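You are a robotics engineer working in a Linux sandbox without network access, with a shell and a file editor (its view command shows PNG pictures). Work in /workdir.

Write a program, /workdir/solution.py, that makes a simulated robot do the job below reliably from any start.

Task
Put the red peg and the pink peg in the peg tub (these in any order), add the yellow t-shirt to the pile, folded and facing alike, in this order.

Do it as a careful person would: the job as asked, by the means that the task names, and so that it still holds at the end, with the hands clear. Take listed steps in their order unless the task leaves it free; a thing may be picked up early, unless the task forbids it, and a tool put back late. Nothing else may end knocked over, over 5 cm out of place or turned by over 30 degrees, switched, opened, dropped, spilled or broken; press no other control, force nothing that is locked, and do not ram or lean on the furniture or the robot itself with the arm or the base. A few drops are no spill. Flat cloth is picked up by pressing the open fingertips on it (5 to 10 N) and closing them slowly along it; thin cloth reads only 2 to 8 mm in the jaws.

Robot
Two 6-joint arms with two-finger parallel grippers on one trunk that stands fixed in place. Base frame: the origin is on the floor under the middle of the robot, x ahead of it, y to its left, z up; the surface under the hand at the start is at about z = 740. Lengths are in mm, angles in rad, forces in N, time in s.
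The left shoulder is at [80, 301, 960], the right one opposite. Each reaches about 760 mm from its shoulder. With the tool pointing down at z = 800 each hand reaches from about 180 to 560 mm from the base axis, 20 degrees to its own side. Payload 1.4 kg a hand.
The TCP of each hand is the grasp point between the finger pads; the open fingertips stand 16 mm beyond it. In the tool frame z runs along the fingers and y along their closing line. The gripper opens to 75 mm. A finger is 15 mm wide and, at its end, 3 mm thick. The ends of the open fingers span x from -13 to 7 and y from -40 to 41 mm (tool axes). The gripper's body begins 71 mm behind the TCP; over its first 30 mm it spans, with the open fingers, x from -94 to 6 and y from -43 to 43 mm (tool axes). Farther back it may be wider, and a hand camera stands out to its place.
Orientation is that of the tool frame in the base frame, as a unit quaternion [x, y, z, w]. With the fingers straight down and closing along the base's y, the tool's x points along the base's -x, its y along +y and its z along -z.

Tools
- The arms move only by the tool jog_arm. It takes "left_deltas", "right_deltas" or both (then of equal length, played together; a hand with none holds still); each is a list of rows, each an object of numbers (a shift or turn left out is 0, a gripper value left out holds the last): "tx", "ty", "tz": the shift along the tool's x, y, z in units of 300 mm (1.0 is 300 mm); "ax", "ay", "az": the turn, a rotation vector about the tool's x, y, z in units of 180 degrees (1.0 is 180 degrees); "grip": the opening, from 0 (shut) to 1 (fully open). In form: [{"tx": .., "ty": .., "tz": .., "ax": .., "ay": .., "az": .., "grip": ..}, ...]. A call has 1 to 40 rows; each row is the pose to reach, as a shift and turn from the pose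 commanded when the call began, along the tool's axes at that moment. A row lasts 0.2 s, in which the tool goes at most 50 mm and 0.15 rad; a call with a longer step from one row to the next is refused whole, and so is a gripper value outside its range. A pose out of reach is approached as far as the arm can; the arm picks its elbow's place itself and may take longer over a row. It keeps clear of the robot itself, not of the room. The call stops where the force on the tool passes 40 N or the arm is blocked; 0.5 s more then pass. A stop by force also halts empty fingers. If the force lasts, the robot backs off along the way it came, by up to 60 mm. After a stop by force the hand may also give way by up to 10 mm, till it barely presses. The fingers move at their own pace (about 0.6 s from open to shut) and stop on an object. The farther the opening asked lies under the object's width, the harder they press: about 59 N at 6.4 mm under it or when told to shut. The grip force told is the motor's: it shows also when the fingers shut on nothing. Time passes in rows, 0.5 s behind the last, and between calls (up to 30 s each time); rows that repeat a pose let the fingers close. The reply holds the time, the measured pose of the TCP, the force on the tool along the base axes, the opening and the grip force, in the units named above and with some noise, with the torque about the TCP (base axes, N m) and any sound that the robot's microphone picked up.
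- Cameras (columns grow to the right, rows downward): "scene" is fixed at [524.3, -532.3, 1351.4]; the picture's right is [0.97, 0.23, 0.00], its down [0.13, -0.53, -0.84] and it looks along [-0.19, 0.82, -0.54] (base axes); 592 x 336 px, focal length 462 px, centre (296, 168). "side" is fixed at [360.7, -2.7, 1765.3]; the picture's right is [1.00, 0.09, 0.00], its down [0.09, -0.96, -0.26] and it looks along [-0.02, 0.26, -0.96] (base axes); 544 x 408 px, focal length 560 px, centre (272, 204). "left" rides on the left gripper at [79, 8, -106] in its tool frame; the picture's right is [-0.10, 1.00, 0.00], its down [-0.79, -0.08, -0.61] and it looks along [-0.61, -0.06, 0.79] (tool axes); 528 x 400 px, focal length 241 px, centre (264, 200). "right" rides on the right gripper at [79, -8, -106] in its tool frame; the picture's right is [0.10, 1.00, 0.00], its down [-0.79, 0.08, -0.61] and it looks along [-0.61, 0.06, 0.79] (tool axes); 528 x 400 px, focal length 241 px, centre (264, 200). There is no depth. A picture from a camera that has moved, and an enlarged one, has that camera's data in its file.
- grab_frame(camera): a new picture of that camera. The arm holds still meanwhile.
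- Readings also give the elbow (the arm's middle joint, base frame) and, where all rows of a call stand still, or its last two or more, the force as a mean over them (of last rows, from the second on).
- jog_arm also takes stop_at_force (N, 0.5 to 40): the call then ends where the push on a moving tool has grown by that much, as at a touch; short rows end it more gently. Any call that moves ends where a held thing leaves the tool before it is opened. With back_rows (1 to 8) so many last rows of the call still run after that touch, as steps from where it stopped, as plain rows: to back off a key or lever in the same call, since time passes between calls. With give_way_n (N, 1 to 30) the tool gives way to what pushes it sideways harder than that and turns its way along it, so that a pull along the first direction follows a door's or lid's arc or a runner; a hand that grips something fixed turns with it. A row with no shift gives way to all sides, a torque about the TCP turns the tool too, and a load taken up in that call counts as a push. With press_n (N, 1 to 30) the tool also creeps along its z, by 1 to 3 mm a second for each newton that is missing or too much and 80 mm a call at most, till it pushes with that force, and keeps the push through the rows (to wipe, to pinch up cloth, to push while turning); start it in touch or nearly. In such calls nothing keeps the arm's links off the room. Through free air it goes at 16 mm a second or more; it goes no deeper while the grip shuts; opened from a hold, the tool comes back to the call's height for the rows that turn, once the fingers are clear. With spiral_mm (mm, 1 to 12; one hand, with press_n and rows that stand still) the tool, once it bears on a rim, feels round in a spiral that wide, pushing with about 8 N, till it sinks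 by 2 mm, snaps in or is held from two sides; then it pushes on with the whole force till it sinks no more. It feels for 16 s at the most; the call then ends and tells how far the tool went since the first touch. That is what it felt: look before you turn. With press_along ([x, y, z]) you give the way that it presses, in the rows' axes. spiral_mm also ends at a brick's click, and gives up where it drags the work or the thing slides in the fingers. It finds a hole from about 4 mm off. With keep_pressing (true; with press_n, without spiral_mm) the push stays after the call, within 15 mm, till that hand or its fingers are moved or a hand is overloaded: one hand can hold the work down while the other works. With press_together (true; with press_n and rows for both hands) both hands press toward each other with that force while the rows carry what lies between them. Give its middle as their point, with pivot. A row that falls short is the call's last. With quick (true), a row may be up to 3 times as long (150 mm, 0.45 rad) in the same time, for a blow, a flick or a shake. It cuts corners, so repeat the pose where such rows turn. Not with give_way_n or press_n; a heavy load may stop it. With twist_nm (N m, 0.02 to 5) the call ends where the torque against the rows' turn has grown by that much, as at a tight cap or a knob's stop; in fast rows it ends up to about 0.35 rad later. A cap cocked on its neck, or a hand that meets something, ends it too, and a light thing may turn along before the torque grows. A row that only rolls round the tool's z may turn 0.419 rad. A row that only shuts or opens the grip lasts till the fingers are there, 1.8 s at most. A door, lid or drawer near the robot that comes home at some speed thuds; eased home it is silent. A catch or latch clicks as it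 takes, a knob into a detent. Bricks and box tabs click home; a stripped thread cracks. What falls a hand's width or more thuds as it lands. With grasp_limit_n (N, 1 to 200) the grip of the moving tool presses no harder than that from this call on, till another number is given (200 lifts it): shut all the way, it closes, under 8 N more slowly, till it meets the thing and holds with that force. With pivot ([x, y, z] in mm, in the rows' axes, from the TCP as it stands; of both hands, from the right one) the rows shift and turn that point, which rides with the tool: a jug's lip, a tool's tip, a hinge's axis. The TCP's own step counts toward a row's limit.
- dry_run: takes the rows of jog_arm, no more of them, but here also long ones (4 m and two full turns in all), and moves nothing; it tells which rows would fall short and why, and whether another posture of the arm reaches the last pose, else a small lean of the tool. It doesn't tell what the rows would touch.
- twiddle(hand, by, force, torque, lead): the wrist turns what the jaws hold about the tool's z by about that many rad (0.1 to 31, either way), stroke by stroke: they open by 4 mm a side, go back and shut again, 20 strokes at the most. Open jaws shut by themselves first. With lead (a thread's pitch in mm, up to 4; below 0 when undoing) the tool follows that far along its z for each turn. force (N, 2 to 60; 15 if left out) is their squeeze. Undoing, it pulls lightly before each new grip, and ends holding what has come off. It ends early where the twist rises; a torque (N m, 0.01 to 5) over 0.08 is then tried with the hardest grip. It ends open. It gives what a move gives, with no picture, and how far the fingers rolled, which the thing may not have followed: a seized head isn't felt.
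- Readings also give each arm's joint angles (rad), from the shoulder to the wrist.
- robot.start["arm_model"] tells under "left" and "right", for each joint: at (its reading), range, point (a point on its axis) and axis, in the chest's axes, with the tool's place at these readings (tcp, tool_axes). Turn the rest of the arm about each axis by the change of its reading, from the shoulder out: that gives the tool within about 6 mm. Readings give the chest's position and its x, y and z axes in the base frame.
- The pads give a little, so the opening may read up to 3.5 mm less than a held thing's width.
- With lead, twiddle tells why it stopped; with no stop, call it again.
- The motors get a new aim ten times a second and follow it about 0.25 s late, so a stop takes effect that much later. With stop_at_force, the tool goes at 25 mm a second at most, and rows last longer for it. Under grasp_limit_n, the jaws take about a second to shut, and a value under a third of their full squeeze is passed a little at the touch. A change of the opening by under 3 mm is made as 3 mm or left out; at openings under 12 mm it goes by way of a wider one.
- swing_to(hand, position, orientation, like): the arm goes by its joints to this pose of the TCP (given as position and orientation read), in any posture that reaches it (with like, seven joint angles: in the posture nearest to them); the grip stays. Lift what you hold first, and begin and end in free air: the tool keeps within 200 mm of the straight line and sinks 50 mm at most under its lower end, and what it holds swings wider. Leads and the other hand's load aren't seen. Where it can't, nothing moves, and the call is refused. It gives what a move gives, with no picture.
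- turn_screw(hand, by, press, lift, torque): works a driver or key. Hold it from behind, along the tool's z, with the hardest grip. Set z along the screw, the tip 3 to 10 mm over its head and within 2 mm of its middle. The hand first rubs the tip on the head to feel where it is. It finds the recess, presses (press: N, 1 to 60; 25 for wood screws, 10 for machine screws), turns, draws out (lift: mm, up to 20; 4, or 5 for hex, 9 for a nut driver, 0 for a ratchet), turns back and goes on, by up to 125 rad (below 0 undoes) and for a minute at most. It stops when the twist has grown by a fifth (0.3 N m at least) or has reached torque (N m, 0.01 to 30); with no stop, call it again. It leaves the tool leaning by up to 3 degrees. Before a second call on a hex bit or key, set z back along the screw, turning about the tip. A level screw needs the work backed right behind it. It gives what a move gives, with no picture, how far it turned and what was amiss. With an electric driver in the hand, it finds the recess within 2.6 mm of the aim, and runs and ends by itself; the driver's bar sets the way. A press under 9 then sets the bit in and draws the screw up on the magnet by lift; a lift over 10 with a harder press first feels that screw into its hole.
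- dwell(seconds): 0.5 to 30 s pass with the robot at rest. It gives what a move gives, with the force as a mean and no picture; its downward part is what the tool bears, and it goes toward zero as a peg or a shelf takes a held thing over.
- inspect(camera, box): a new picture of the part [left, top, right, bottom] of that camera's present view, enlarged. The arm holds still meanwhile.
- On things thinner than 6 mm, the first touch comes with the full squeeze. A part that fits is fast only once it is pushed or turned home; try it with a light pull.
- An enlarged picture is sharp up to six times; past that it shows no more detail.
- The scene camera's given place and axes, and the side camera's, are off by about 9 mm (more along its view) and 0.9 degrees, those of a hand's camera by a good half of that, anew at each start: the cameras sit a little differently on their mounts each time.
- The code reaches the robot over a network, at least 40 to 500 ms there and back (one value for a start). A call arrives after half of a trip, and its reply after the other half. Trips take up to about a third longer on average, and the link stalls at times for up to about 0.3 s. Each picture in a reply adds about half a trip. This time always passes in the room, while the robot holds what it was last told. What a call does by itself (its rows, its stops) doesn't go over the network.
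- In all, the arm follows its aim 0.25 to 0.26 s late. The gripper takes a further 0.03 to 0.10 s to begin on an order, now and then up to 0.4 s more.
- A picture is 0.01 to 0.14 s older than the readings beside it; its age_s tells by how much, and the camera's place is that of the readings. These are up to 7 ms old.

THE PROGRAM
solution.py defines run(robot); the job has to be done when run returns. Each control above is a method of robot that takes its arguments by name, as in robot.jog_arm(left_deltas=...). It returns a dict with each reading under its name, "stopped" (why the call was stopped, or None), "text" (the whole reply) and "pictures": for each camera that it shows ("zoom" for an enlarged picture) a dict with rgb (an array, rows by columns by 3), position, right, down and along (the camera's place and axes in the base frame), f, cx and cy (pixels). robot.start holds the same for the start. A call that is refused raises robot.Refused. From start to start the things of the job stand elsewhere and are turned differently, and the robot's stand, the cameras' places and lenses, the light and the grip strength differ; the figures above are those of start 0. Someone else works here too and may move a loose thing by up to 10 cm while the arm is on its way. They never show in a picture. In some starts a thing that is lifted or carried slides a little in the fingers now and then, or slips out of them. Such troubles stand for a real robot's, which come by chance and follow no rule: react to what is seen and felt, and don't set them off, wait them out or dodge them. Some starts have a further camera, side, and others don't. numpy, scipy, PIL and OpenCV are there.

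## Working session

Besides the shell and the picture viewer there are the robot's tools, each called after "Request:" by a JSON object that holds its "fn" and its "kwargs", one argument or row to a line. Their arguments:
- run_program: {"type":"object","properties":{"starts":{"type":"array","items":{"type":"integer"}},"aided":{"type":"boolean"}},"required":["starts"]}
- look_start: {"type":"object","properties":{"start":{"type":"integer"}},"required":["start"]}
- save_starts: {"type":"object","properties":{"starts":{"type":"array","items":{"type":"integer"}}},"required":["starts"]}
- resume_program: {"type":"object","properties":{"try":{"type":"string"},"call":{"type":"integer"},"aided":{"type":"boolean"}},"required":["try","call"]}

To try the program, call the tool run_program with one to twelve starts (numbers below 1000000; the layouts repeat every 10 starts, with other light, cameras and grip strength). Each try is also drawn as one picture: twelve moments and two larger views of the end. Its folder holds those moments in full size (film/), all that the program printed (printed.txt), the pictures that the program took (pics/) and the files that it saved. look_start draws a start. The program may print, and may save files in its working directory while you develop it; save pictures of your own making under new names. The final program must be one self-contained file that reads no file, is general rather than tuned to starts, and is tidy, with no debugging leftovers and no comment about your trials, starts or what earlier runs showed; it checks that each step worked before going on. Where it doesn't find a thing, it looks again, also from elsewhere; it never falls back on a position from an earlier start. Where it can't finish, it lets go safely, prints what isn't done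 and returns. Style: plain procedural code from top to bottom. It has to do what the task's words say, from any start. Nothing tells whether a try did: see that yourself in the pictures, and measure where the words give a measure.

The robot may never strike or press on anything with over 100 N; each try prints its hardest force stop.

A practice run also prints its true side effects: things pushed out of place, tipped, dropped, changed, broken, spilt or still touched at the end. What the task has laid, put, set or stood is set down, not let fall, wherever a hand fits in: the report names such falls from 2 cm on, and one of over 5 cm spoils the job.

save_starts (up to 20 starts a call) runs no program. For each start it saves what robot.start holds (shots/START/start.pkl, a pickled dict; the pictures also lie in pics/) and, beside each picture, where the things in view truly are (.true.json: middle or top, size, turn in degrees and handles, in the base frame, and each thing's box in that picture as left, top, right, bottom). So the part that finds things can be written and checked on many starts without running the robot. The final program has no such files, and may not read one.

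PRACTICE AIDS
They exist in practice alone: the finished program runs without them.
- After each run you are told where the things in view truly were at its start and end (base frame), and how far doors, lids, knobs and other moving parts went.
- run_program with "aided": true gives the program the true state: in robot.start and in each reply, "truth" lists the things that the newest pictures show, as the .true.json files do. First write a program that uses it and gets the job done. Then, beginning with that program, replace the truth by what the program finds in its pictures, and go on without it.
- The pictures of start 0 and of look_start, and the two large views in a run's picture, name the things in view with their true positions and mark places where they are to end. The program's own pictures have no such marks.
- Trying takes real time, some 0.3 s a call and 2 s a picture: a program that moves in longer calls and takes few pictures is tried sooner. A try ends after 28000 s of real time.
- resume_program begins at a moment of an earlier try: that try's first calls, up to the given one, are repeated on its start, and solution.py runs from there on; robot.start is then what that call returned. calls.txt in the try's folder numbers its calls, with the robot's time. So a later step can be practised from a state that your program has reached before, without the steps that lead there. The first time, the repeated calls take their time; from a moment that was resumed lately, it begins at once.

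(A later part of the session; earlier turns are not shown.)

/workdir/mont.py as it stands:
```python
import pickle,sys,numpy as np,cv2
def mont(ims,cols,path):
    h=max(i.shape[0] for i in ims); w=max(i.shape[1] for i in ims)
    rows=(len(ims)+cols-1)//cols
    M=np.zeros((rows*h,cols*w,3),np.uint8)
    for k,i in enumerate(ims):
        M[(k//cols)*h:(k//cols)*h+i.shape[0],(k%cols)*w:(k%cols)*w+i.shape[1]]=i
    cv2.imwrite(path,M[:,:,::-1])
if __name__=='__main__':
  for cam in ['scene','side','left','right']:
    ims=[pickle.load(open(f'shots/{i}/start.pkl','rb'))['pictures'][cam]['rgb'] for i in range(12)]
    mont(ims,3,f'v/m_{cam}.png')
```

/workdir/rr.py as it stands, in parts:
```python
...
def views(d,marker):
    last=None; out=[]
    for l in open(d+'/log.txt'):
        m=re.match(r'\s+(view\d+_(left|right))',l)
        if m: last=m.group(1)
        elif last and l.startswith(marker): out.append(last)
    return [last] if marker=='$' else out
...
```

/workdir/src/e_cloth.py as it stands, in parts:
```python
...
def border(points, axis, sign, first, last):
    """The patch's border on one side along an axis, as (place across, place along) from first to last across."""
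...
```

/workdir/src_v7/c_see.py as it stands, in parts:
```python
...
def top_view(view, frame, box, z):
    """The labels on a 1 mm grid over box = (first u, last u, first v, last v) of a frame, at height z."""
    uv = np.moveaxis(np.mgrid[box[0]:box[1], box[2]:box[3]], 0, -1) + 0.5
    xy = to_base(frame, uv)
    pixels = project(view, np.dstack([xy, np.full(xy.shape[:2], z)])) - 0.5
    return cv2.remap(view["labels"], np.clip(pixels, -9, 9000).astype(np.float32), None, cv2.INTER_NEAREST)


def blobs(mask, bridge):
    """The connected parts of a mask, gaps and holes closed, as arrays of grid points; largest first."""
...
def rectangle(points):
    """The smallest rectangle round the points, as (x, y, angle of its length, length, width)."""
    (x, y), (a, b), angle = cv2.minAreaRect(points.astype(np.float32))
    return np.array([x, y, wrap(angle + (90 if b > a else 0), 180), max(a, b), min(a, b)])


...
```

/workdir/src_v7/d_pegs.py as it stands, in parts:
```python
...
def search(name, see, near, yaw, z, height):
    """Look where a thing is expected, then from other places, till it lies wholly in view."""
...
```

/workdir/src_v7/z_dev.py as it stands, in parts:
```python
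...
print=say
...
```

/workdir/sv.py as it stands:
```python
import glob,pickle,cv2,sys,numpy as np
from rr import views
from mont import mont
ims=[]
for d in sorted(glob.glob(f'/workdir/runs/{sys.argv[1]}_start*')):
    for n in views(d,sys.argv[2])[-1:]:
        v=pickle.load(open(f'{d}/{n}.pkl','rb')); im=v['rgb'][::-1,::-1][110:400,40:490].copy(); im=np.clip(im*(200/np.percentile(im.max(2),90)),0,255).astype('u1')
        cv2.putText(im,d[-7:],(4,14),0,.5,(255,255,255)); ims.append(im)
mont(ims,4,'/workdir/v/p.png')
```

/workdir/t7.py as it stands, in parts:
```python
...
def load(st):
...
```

```bash
cd /workdir && python3 sv.py 044 sideview && python3 -c "
import json,glob
d=json.load(open(glob.glob('shots/0/pics/*scene*.true.json')[0]))
print(str(d)[:2500])"
```

```text
{'time_s': 0.0, 'things': [{'name': 'red peg', 'centre': [286.0, 262.0, 748.0], 'size': [80.0, 22.0, 16.0], 'yaw': -32.0, 'tilt': 0, 'foot_top_z': [740.0, 756.0], 'box': [271, 181, 296, 202]}, {'name': 'peg tub', 'centre': [622.0, 402.0, 757.0], 'size': [140.0, 90.0, 35.0], 'yaw': -75.0, 'tilt': 0, 'foot_top_z': [740.0, 775.0], 'box': [414, 152, 466, 196]}, {'name': 'pink peg', 'centre': [454.0, 266.0, 748.0], 'size': [80.0, 22.0, 16.0], 'yaw': -16.0, 'tilt': 0, 'foot_top_z': [740.0, 756.0], 'box': [339, 190, 376, 210]}, {'name': 'yellow t-shirt', 'centre': [491.0, 50.0, 742.0], 'corners': [[259.0, -117.0, 742.0], [606.0, -203.0, 743.0], [606.0, 302.0, 743.0], [260.0, 216.0, 742.0]], 'top_z': 748.0, 'own_corners': [[259.0, -117.0, 742.0], [260.0, 216.0, 742.0], [606.0, 302.0, 743.0], [606.0, -203.0, 743.0]], 'lies_open': 1.0, 'neck': [694.0, 50.0, 742.0], 'box': [204, 200, 497, 336]}, {'name': 'folded blue t-shirt', 'centre': [376.0, 452.0, 771.0], 'size': [189.0, 229.0, 21.0], 'yaw': -88.0, 'tilt':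 0, 'foot_top_z': [761.0, 782.0], 'box': [288, 124, 382, 172]}, {'name': 'folded white t-shirt', 'centre': [374.0, 456.0, 750.0], 'size': [189.0, 229.0, 21.0], 'yaw': -91.0, 'tilt': 0, 'foot_top_z': [738.0, 762.0], 'box': [286, 145, 380, 179]}, {'name': 'side panel', 'centre': [285.0, -345.0, 768.0], 'size': [150.0, 14.0, 57.0], 'yaw': -90.0, 'tilt': 0, 'foot_top_z': [740.0, 797.0]}, {'name': 'side panel', 'centre': [337.0, -345.0, 768.0], 'size': [150.0, 14.0, 57.0], 'yaw': -90.0, 'tilt': 0, 'foot_top_z': [740.0, 797.0]}, {'name': 'green roof', 'centre': [425.0, -341.0, 750.0], 'size': [184.0, 86.0, 21.0], 'yaw': -90.0, 'tilt': 0, 'foot_top_z': [740.0, 761.0]}]}
```

View /workdir/v/p.png

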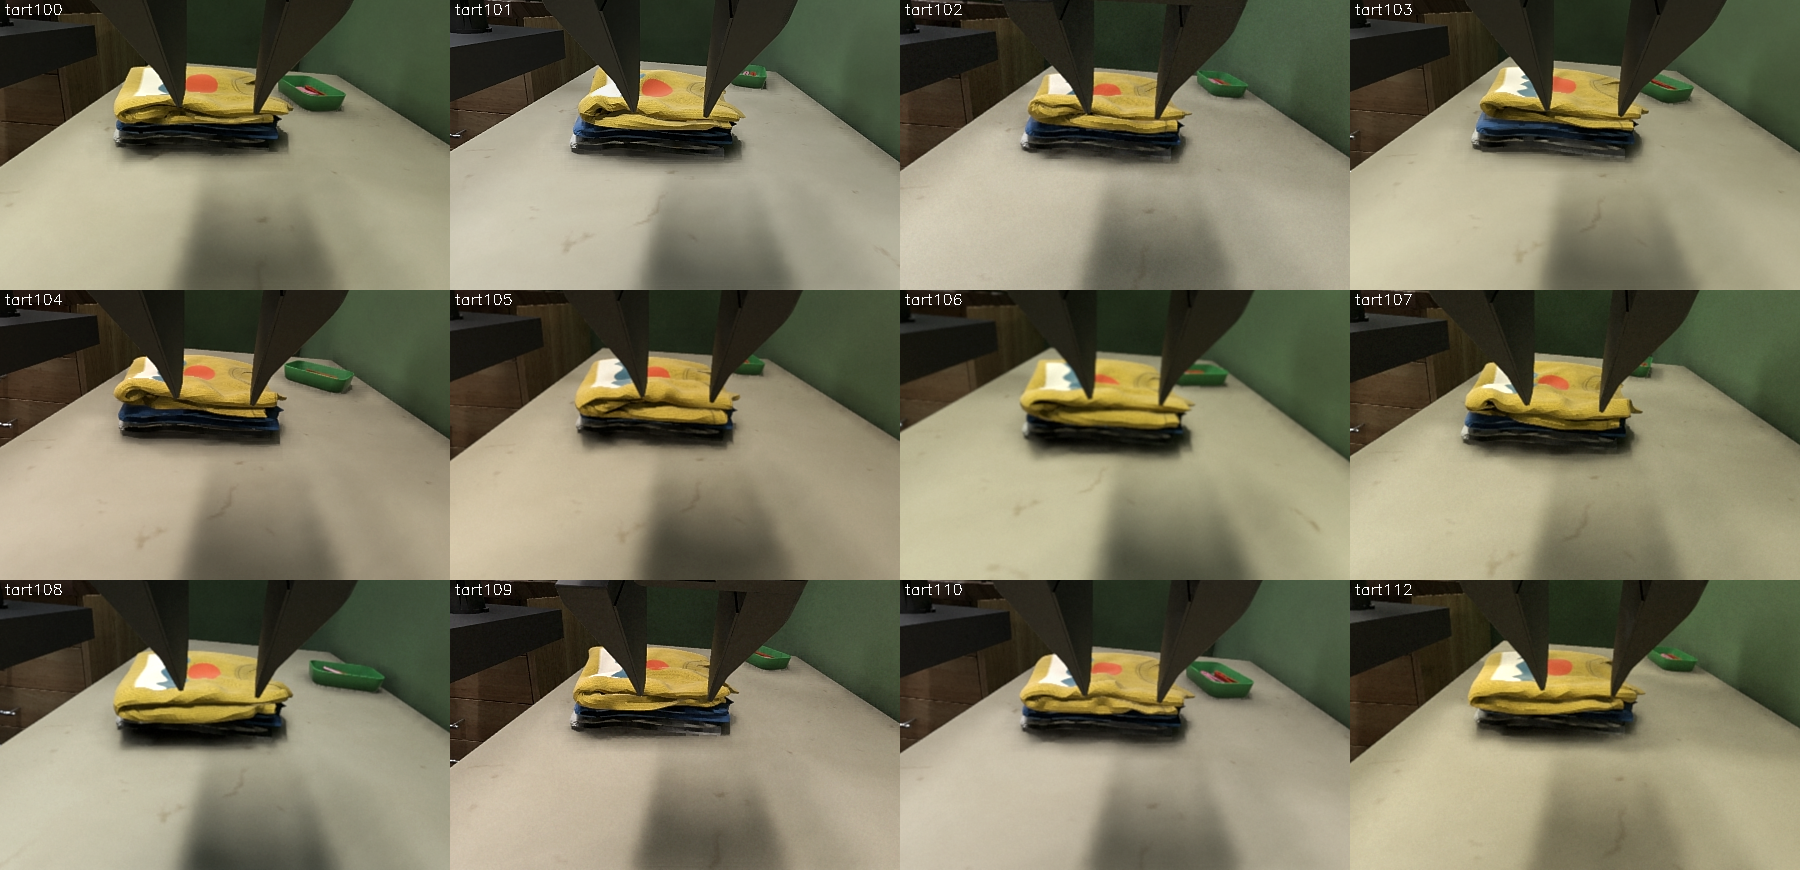

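```bash
cd /workdir && grep -H "held thing left" runs/*/log.txt | grep -v "    >" | sed -E 's/runs\/([^/]*)\/log.txt: +([a-z_]+):[0-9]+ t=([0-9.]+).*stopped in (row [0-9]+ \([a-z]+ hand\)).*/\1 \2 \3 \4/' | cut -c1-150; ls -d runs/* | wc -l; grep -l "lay_on_pile\|press_flat" runs/*/log.txt | wc -l; grep -h "^    >" runs/044*/log.txt runs/038*/log.txt | sed -E 's/[0-9.]+/N/g' | cut -c1-140 | sort | uniq -c | sort -rn | head
```

```text
023_start1 drag 169.8 row 6 (left hand)
031_start53 drag_by_side 170.2 row 6 (left hand)
032_start69 drag_by_side 152.5 row 6 (left hand)
044_start110 drag_by_side 167.2 row 6 (left hand)
175
104
      1     > right hand out of reach, approached as far as the arm can: row N (row N: the arm can't take that pose from this posture; short by N mm
      1     > left hand out of reach, approached as far as the arm can: row N (row N: the arm is stretched; short by N mm and N rad)
```

```bash
cd /workdir && cat rr.py && cat > an6.py <<'E'
import sys,glob,pickle,re,numpy as np,cv2
sys.argv=sys.argv[:]; 
import importlib.util
spec=importlib.util.spec_from_file_location('S','/workdir/v/core.py'); S=importlib.util.module_from_spec(spec); spec.loader.exec_module(S)
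from rr import views
np.set_printoptions(suppress=True,linewidth=220)
for r in sys.argv[1:]:
  for d in sorted(glob.glob(f'/workdir/runs/{r}_start*')):
    L=open(d+'/log.txt').read()
    pile=np.array(re.search(r'^pile \[(.*?)\]',L,re.M).group(1).split(),float)
    n=views(d,'placed')[-1]; v=pickle.load(open(f'{d}/{n}.pkl','rb'))
    lab=S.top_view(v,pile[:3],(-200,200,-200,200),794)
    P=S.blobs(cv2.morphologyEx((lab==S.YELLOW).astype('u1'),cv2.MORPH_OPEN,np.ones((3,3),'u1')),25)[0]-200
    out=[]
    for axis,sign,a,b in((1,-1,-90,85),(1,1,-90,85),(0,-1,-75,70)):
        e=S.border(P,axis,sign,a,b); p=np.polyfit(*e.T,1); full=S.border(P,axis,sign,-130,130)
        out.append(f"med {np.median(e[:,1]):.0f} ang {np.degrees(p[0]):.0f} out {(sign*(full[:,1]-np.median(e[:,1]))).max():.0f}/{(sign*(full[:,1]-np.polyval(p,full[:,0]))).max():.0f}")
    print(d[-12:],'R',out[0],'| L',out[1],'| N',out[2],'| fill',round(len(P)/np.prod(S.rectangle(P)[3:]),2),S.rectangle(P).round())
E
cat src/a_head.py src/b_arm.py src/c_see.py src/d_pegs.py src/e_cloth.py > v/core.py; python3 an6.py 038 044
```

```text
import sys,glob,pickle,cv2,numpy as np,re
from mont import mont
# rr.py cols mm_per_px x0,x1,y0,y1,z run marker...   (marker: text of a log line; takes the view just before it; '$' = last view)
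def rect(v,box,res):
    x0,x1,y0,y1,z=box; X,Y=np.meshgrid(np.arange(x1,x0,-res),np.arange(y1,y0,-res),indexing='ij')
    d=(np.dstack([X,Y,X*0+z])-v['place'])@v['axes']; p=d[...,:2]/np.maximum(d[...,2:],1e-3)*v['f']+v['centre']-.5
    im=cv2.remap(v['rgb'],np.clip(p,-9,9000).astype('f4'),None,cv2.INTER_CUBIC)
    g=200/max(1,np.percentile(im.max(2),90)); im=np.clip(im*g,0,255).astype('u1')
    for x in range(int(x0//50+1)*50,int(x1),50):
        for y in range(int(y0//50+1)*50,int(y1),50): cv2.circle(im,(int((y1-y)/res),int((x1-x)/res)),1,(0,0,255) if y else (255,0,0),-1)
    return im
def views(d,marker):
    last=None; out=[]
    for l in open(d+'/log.txt'):
        m=re.match(r'\s+(view\d+_(left|right))',l)
        if m: last=m.group(1)
        elif last and l.startswith(marker): out.append(last)
    return [last] if marker=='$' else out
if __name__=='__main__':
    cols=int(sys.argv[1]); res=float(sys.argv[2]); box=eval(sys.argv[3]); ims=[]
    for m in sys.argv[5:]:
        for d in sorted(sum((glob.glob(f'runs/{r}*') for r in sys.argv[4].split(',')),[])):
            for n in views(d,m):
                v=pickle.load(open(f'{d}/{n}.pkl','rb')); b=box
                if box[0]<0:
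                    p=[float(a) for a in re.search(r'^pile \[(.*)\]',open(d+'/log.txt').read(),re.M).group(1).split()]; b=(p[0]+box[0],p[0]+box[1],p[1]+box[2],p[1]+box[3],box[4])
                im=rect(v,b,res)
                if box[0]<0:
                    c,s=np.cos(np.radians(p[2])),np.sin(np.radians(p[2])); q=np.array([(-114,-94),(114,-94),(114,94),(-114,94)])@[[c,s],[-s,c]]+p[:2]
                    cv2.polylines(im,[np.c_[(b[3]-q[:,1])/res,(b[1]-q[:,0])/res].astype('i4')],True,(255,0,255),1)
                cv2.putText(im,d[5:].replace('_start',' s')+' '+n[4:7],(4,14),0,.5,(255,255,255)); ims.append(im)
    mont(ims,cols,'v/p.png'); print(len(ims))
/038_start80 R med -110 ang -27 out 10/64 | L med 68 ang 4 out 7/2 | N med -110 ang 4 out 8/15 | fill 0.7 [  4. -23.   5. 227. 190.]
/038_start81 R med -92 ang -5 out 13/5 | L med 84 ang 3 out 4/1 | N med -94 ang 1 out 3/2 | fill 0.86 [ 15.  -6.  -1. 222. 194.]
/038_start82 R med -94 ang 2 out 7/4 | L med 86 ang -2 out 4/3 | N med -110 ang -5 out 9/1 | fill 0.88 [ -0.  -1.   3. 230. 191.]
/038_start83 R med -96 ang 2 out 2/3 | L med 82 ang 3 out 7/2 | N med -110 ang -8 out 9/1 | fill 0.91 [ -1.  -6.   3. 227. 181.]
/038_start84 R med -104 ang 1 out 4/3 | L med 84 ang 3 out 7/2 | N med -106 ang -3 out 6/2 | fill 0.91 [  4. -12.   3. 225. 196.]
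/038_start85 R med -98 ang -2 out 2/3 | L med 86 ang 3 out 5/1 | N med -98 ang -1 out 1/1 | fill 0.89 [ 11.  -5.   0. 222. 192.]
/038_start86 R med -90 ang -23 out 3/40 | L med 84 ang 2 out 3/1 | N med -104 ang -5 out 4/4 | fill 0.7 [  4.  -4.   1. 222. 180.]
/038_start87 R med -100 ang -2 out 3/2 | L med 84 ang 2 out 4/1 | N med -104 ang -5 out 7/2 | fill 0.89 [  6. -10.   2. 228. 189.]
/038_start88 R med -104 ang 3 out 5/5 | L med 78 ang 6 out 11/2 | N med -100 ang -3 out 7/3 | fill 0.86 [ 12. -13.   4. 229. 193.]
/038_start89 R med -98 ang 2 out 8/5 | L med 86 ang 2 out 4/2 | N med -96 ang -4 out 4/1 | fill 0.92 [ 12.  -7.   2. 220. 192.]
/038_start98 R med -98 ang 0 out 3/3 | L med 84 ang 1 out 2/1 | N med -112 ang -5 out 6/2 | fill 0.89 [ -0.  -8.   1. 233. 187.]
/038_start99 R med -98 ang 4 out 5/2 | L med 80 ang 4 out 9/2 | N med -104 ang -6 out 9/1 | fill 0.91 [  7.  -8.   4. 228. 182.]
044_start100 R med -101 ang 7 out 12/4 | L med 82 ang 1 out 4/2 | N med -112 ang -5 out 8/1 | fill 0.89 [  2.  -9.   4. 233. 194.]
044_start101 R med -98 ang -37 out 4/65 | L med 84 ang 6 out 8/2 | N med -100 ang -1 out 5/4 | fill 0.63 [  7.  -7.   2. 220. 191.]
044_start102 R med -100 ang 1 out 4/4 | L med 82 ang 1 out 4/1 | N med -104 ang -4 out 8/2 | fill 0.9 [  5. -10.   1. 229. 189.]
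044_start103 R med -92 ang -2 out 7/5 | L med 92 ang -1 out 1/1 | N med -104 ang -0 out 1/1 | fill 0.89 [  9.  -3.  -0. 231. 190.]
044_start104 R med -92 ang 1 out 4/3 | L med 88 ang 0 out 2/2 | N med -114 ang -4 out 7/2 | fill 0.91 [ -4.  -3.   1. 230. 184.]
044_start105 R med -94 ang 5 out 16/5 | L med 80 ang 3 out 6/2 | N med -114 ang -2 out 4/2 | fill 0.89 [ -2. -13.   3. 226. 187.]
044_start106 R med -108 ang 4 out 13/6 | L med 78 ang 3 out 7/2 | N med -114 ang -3 out 5/1 | fill 0.91 [ -3. -17.   4. 225. 196.]
044_start107 R med -108 ang 1 out 4/3 | L med 76 ang 0 out 2/2 | N med -108 ang -2 out 5/2 | fill 0.91 [  4. -16.   1. 230. 189.]
044_start108 R med -104 ang 3 out 4/2 | L med 84 ang 1 out 2/1 | N med -112 ang -3 out 6/2 | fill 0.91 [ -2. -10.   2. 229. 191.]
044_start109 R med -94 ang 2 out 5/3 | L med 84 ang 1 out 4/2 | N med -108 ang -4 out 8/3 | fill 0.91 [  0.  -6.   2. 227. 181.]
044_start110 R med -98 ang -3 out 6/4 | L med 80 ang 3 out 6/1 | N med -106 ang -3 out 5/2 | fill 0.89 [  6. -11.   2. 229. 188.]
044_start112 R med -100 ang 2 out 5/3 | L med 80 ang 2 out 5/2 | N med -116 ang -4 out 6/1 | fill 0.91 [ -3. -11.   2. 234. 184.]
```

```bash
cd /workdir && for d in runs/0{19,2?,3?,44}_start*; do [ -f $d/log.txt ] || continue; n=$(grep -cE "^(red|pink) peg \[" $d/log.txt); t=$(grep -cE "^tub \[" $d/log.txt); if [ "$n" -gt 2 -o "$t" -gt 2 ]; then echo "$d $n $t"; grep -E "^(red|pink) peg \[|^tub \[" $d/log.txt | cut -c1-110; fi; done | head -70; grep -h "^flat" runs/03[128]*/log.txt runs/044*/log.txt | awk '{print $(NF-1), $NF}' | sort -n | head -4; ls runs/044_start100 | head -8; head -c 600 runs/044_start100/printed.txt
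```

```text
runs/019_start16 3 2
red peg [274. 344. -12.  83.  24.] [275. 340. -11.  89.  24.]
red peg [272. 343. -11.  83.  22.] [277. 340. -12.  87.  24.]
tub [603. 486.  15. 140.  91.] [ 115  149  100 6706 1067    0    0  503]
pink peg [374. 341.  -1.  85.  22.] [375. 339.   0.  95.  24.]
tub [600. 486.  15. 142.  91.] [ 711  371  136 4530  722 1555    0  615]
runs/023_start16 3 2
red peg [275. 344. -11.  84.  24.] [275. 341. -11.  88.  24.]
red peg [273. 343. -11.  84.  22.] [276. 340. -11.  87.  24.]
tub [605. 488.  15. 141.  92.] [ 415  137   84 6402 1039    0    0  563]
pink peg [374. 341.  -1.  85.  22.] [376. 340.  -0.  97.  23.]
tub [605. 490.  16. 142.  91.] [ 467  450  126 4508  740 1748    0  601]
runs/024_start4 2 3
red peg [294. 338.   9.  84.  24.] [293. 336.   9.  89.  24.]
tub [655. 450. -37. 139.  95.] [ 514  353   14 6911  605    0    0  243]
pink peg [413. 294.  -6.  86.  23.] [412. 294.  -6.  93.  23.]
tub [658. 455. -38. 139.  96.] [ 862  911  125 4099  718 1323    0  602]
tub [655. 452. -39. 139.  98.] [ 964  860  121 4205  548 1359    0  583]
runs/032_start78 2 4
red peg [285. 373. -17.  83.  25.] [287. 368. -17.  89.  24.]
tub [703. 425.  -8. 141.  91.] [ 414   95  253 6477  906    0    0  495]
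pink peg [419. 360.   4.  85.  23.] [421. 356.   4.  94.  24.]
tub [710. 432.  -8. 147.  95.] [ 169  872  148 5020  834  801    0  796]
tub [710. 430.  -8. 145.  91.] [ 184  899  140 4821  855  986    0  755]
tub [710. 431.  -8. 144.  91.] [ 162  811  122 5084  800  904    0  757]
runs/038_start82 6 2
red peg [290. 285.  -0.  82.  23.] [292. 283.   1.  87.  23.]
tub [696. 514. -90. 140.  92.] [ 305   52   24 7796  332    0    0  131]
pink peg [299. 245.  -3.  84.  24.] None
pink peg [298. 259.  -4.  83.  23.] None
pink peg [298. 264.  -3.  84.  23.] None
pink peg [300. 279.  -4.  84.  22.] [324. 272.  -1.  47.   6.]
pink peg [302. 278.  -3.  84.  23.] [304. 275.  -3.  86.  23.]
tub [681. 507. -89. 141. 100.] [ 663  552   68 4322 1188 1019    0  828]
0.8944723618090452 0.9979989027926539
0.9766666666666667 1.0
0.9766666666666667 1.0
0.98 1.0
calls.txt
film
film.png
log.txt
pics
printed.txt
solution.py
view001_scene.pkl
```

```bash
cd /workdir && python3 - <<'E'
import glob,json,re,numpy as np
T={}
for n in range(10):
    T[n]={}
    for f in glob.glob(f'shots/{n}/pics/*.true.json'):
        for t in json.load(open(f))['things']: T[n][t['name']]=np.array(t['centre'][:2])
cnt=0
for d in sorted(glob.glob('runs/0*_start*')):
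    try: L=open(d+'/log.txt').read()
    except: continue
    n=int(d.split('start')[1])%10; out=[]
    for name,key in(('red peg','red peg'),('pink peg','pink peg'),('peg tub','tub'),('folded blue t-shirt','home')):
        m=re.search(r'^'+key+r' \[(.*?)\]',L,re.M)
        if m and name in T[n]:
            e=np.array(m.group(1).split()[:2],float)-T[n][name]; cnt+=1
            if np.linalg.norm(e)>24: out.append((name,e.round().tolist()))
    m=re.search(r'^flat \[(.*?)\] \[(.*?)\]',L,re.M)
    if m:
        e=np.array(m.group(2).split()[:2],float)-T[n]['yellow t-shirt']+[231,0]
        if np.linalg.norm(e)>24: out.append(('shirt',e.round().tolist()))
    if out: print(d,out)
print(cnt)
E
```

```text
427
```

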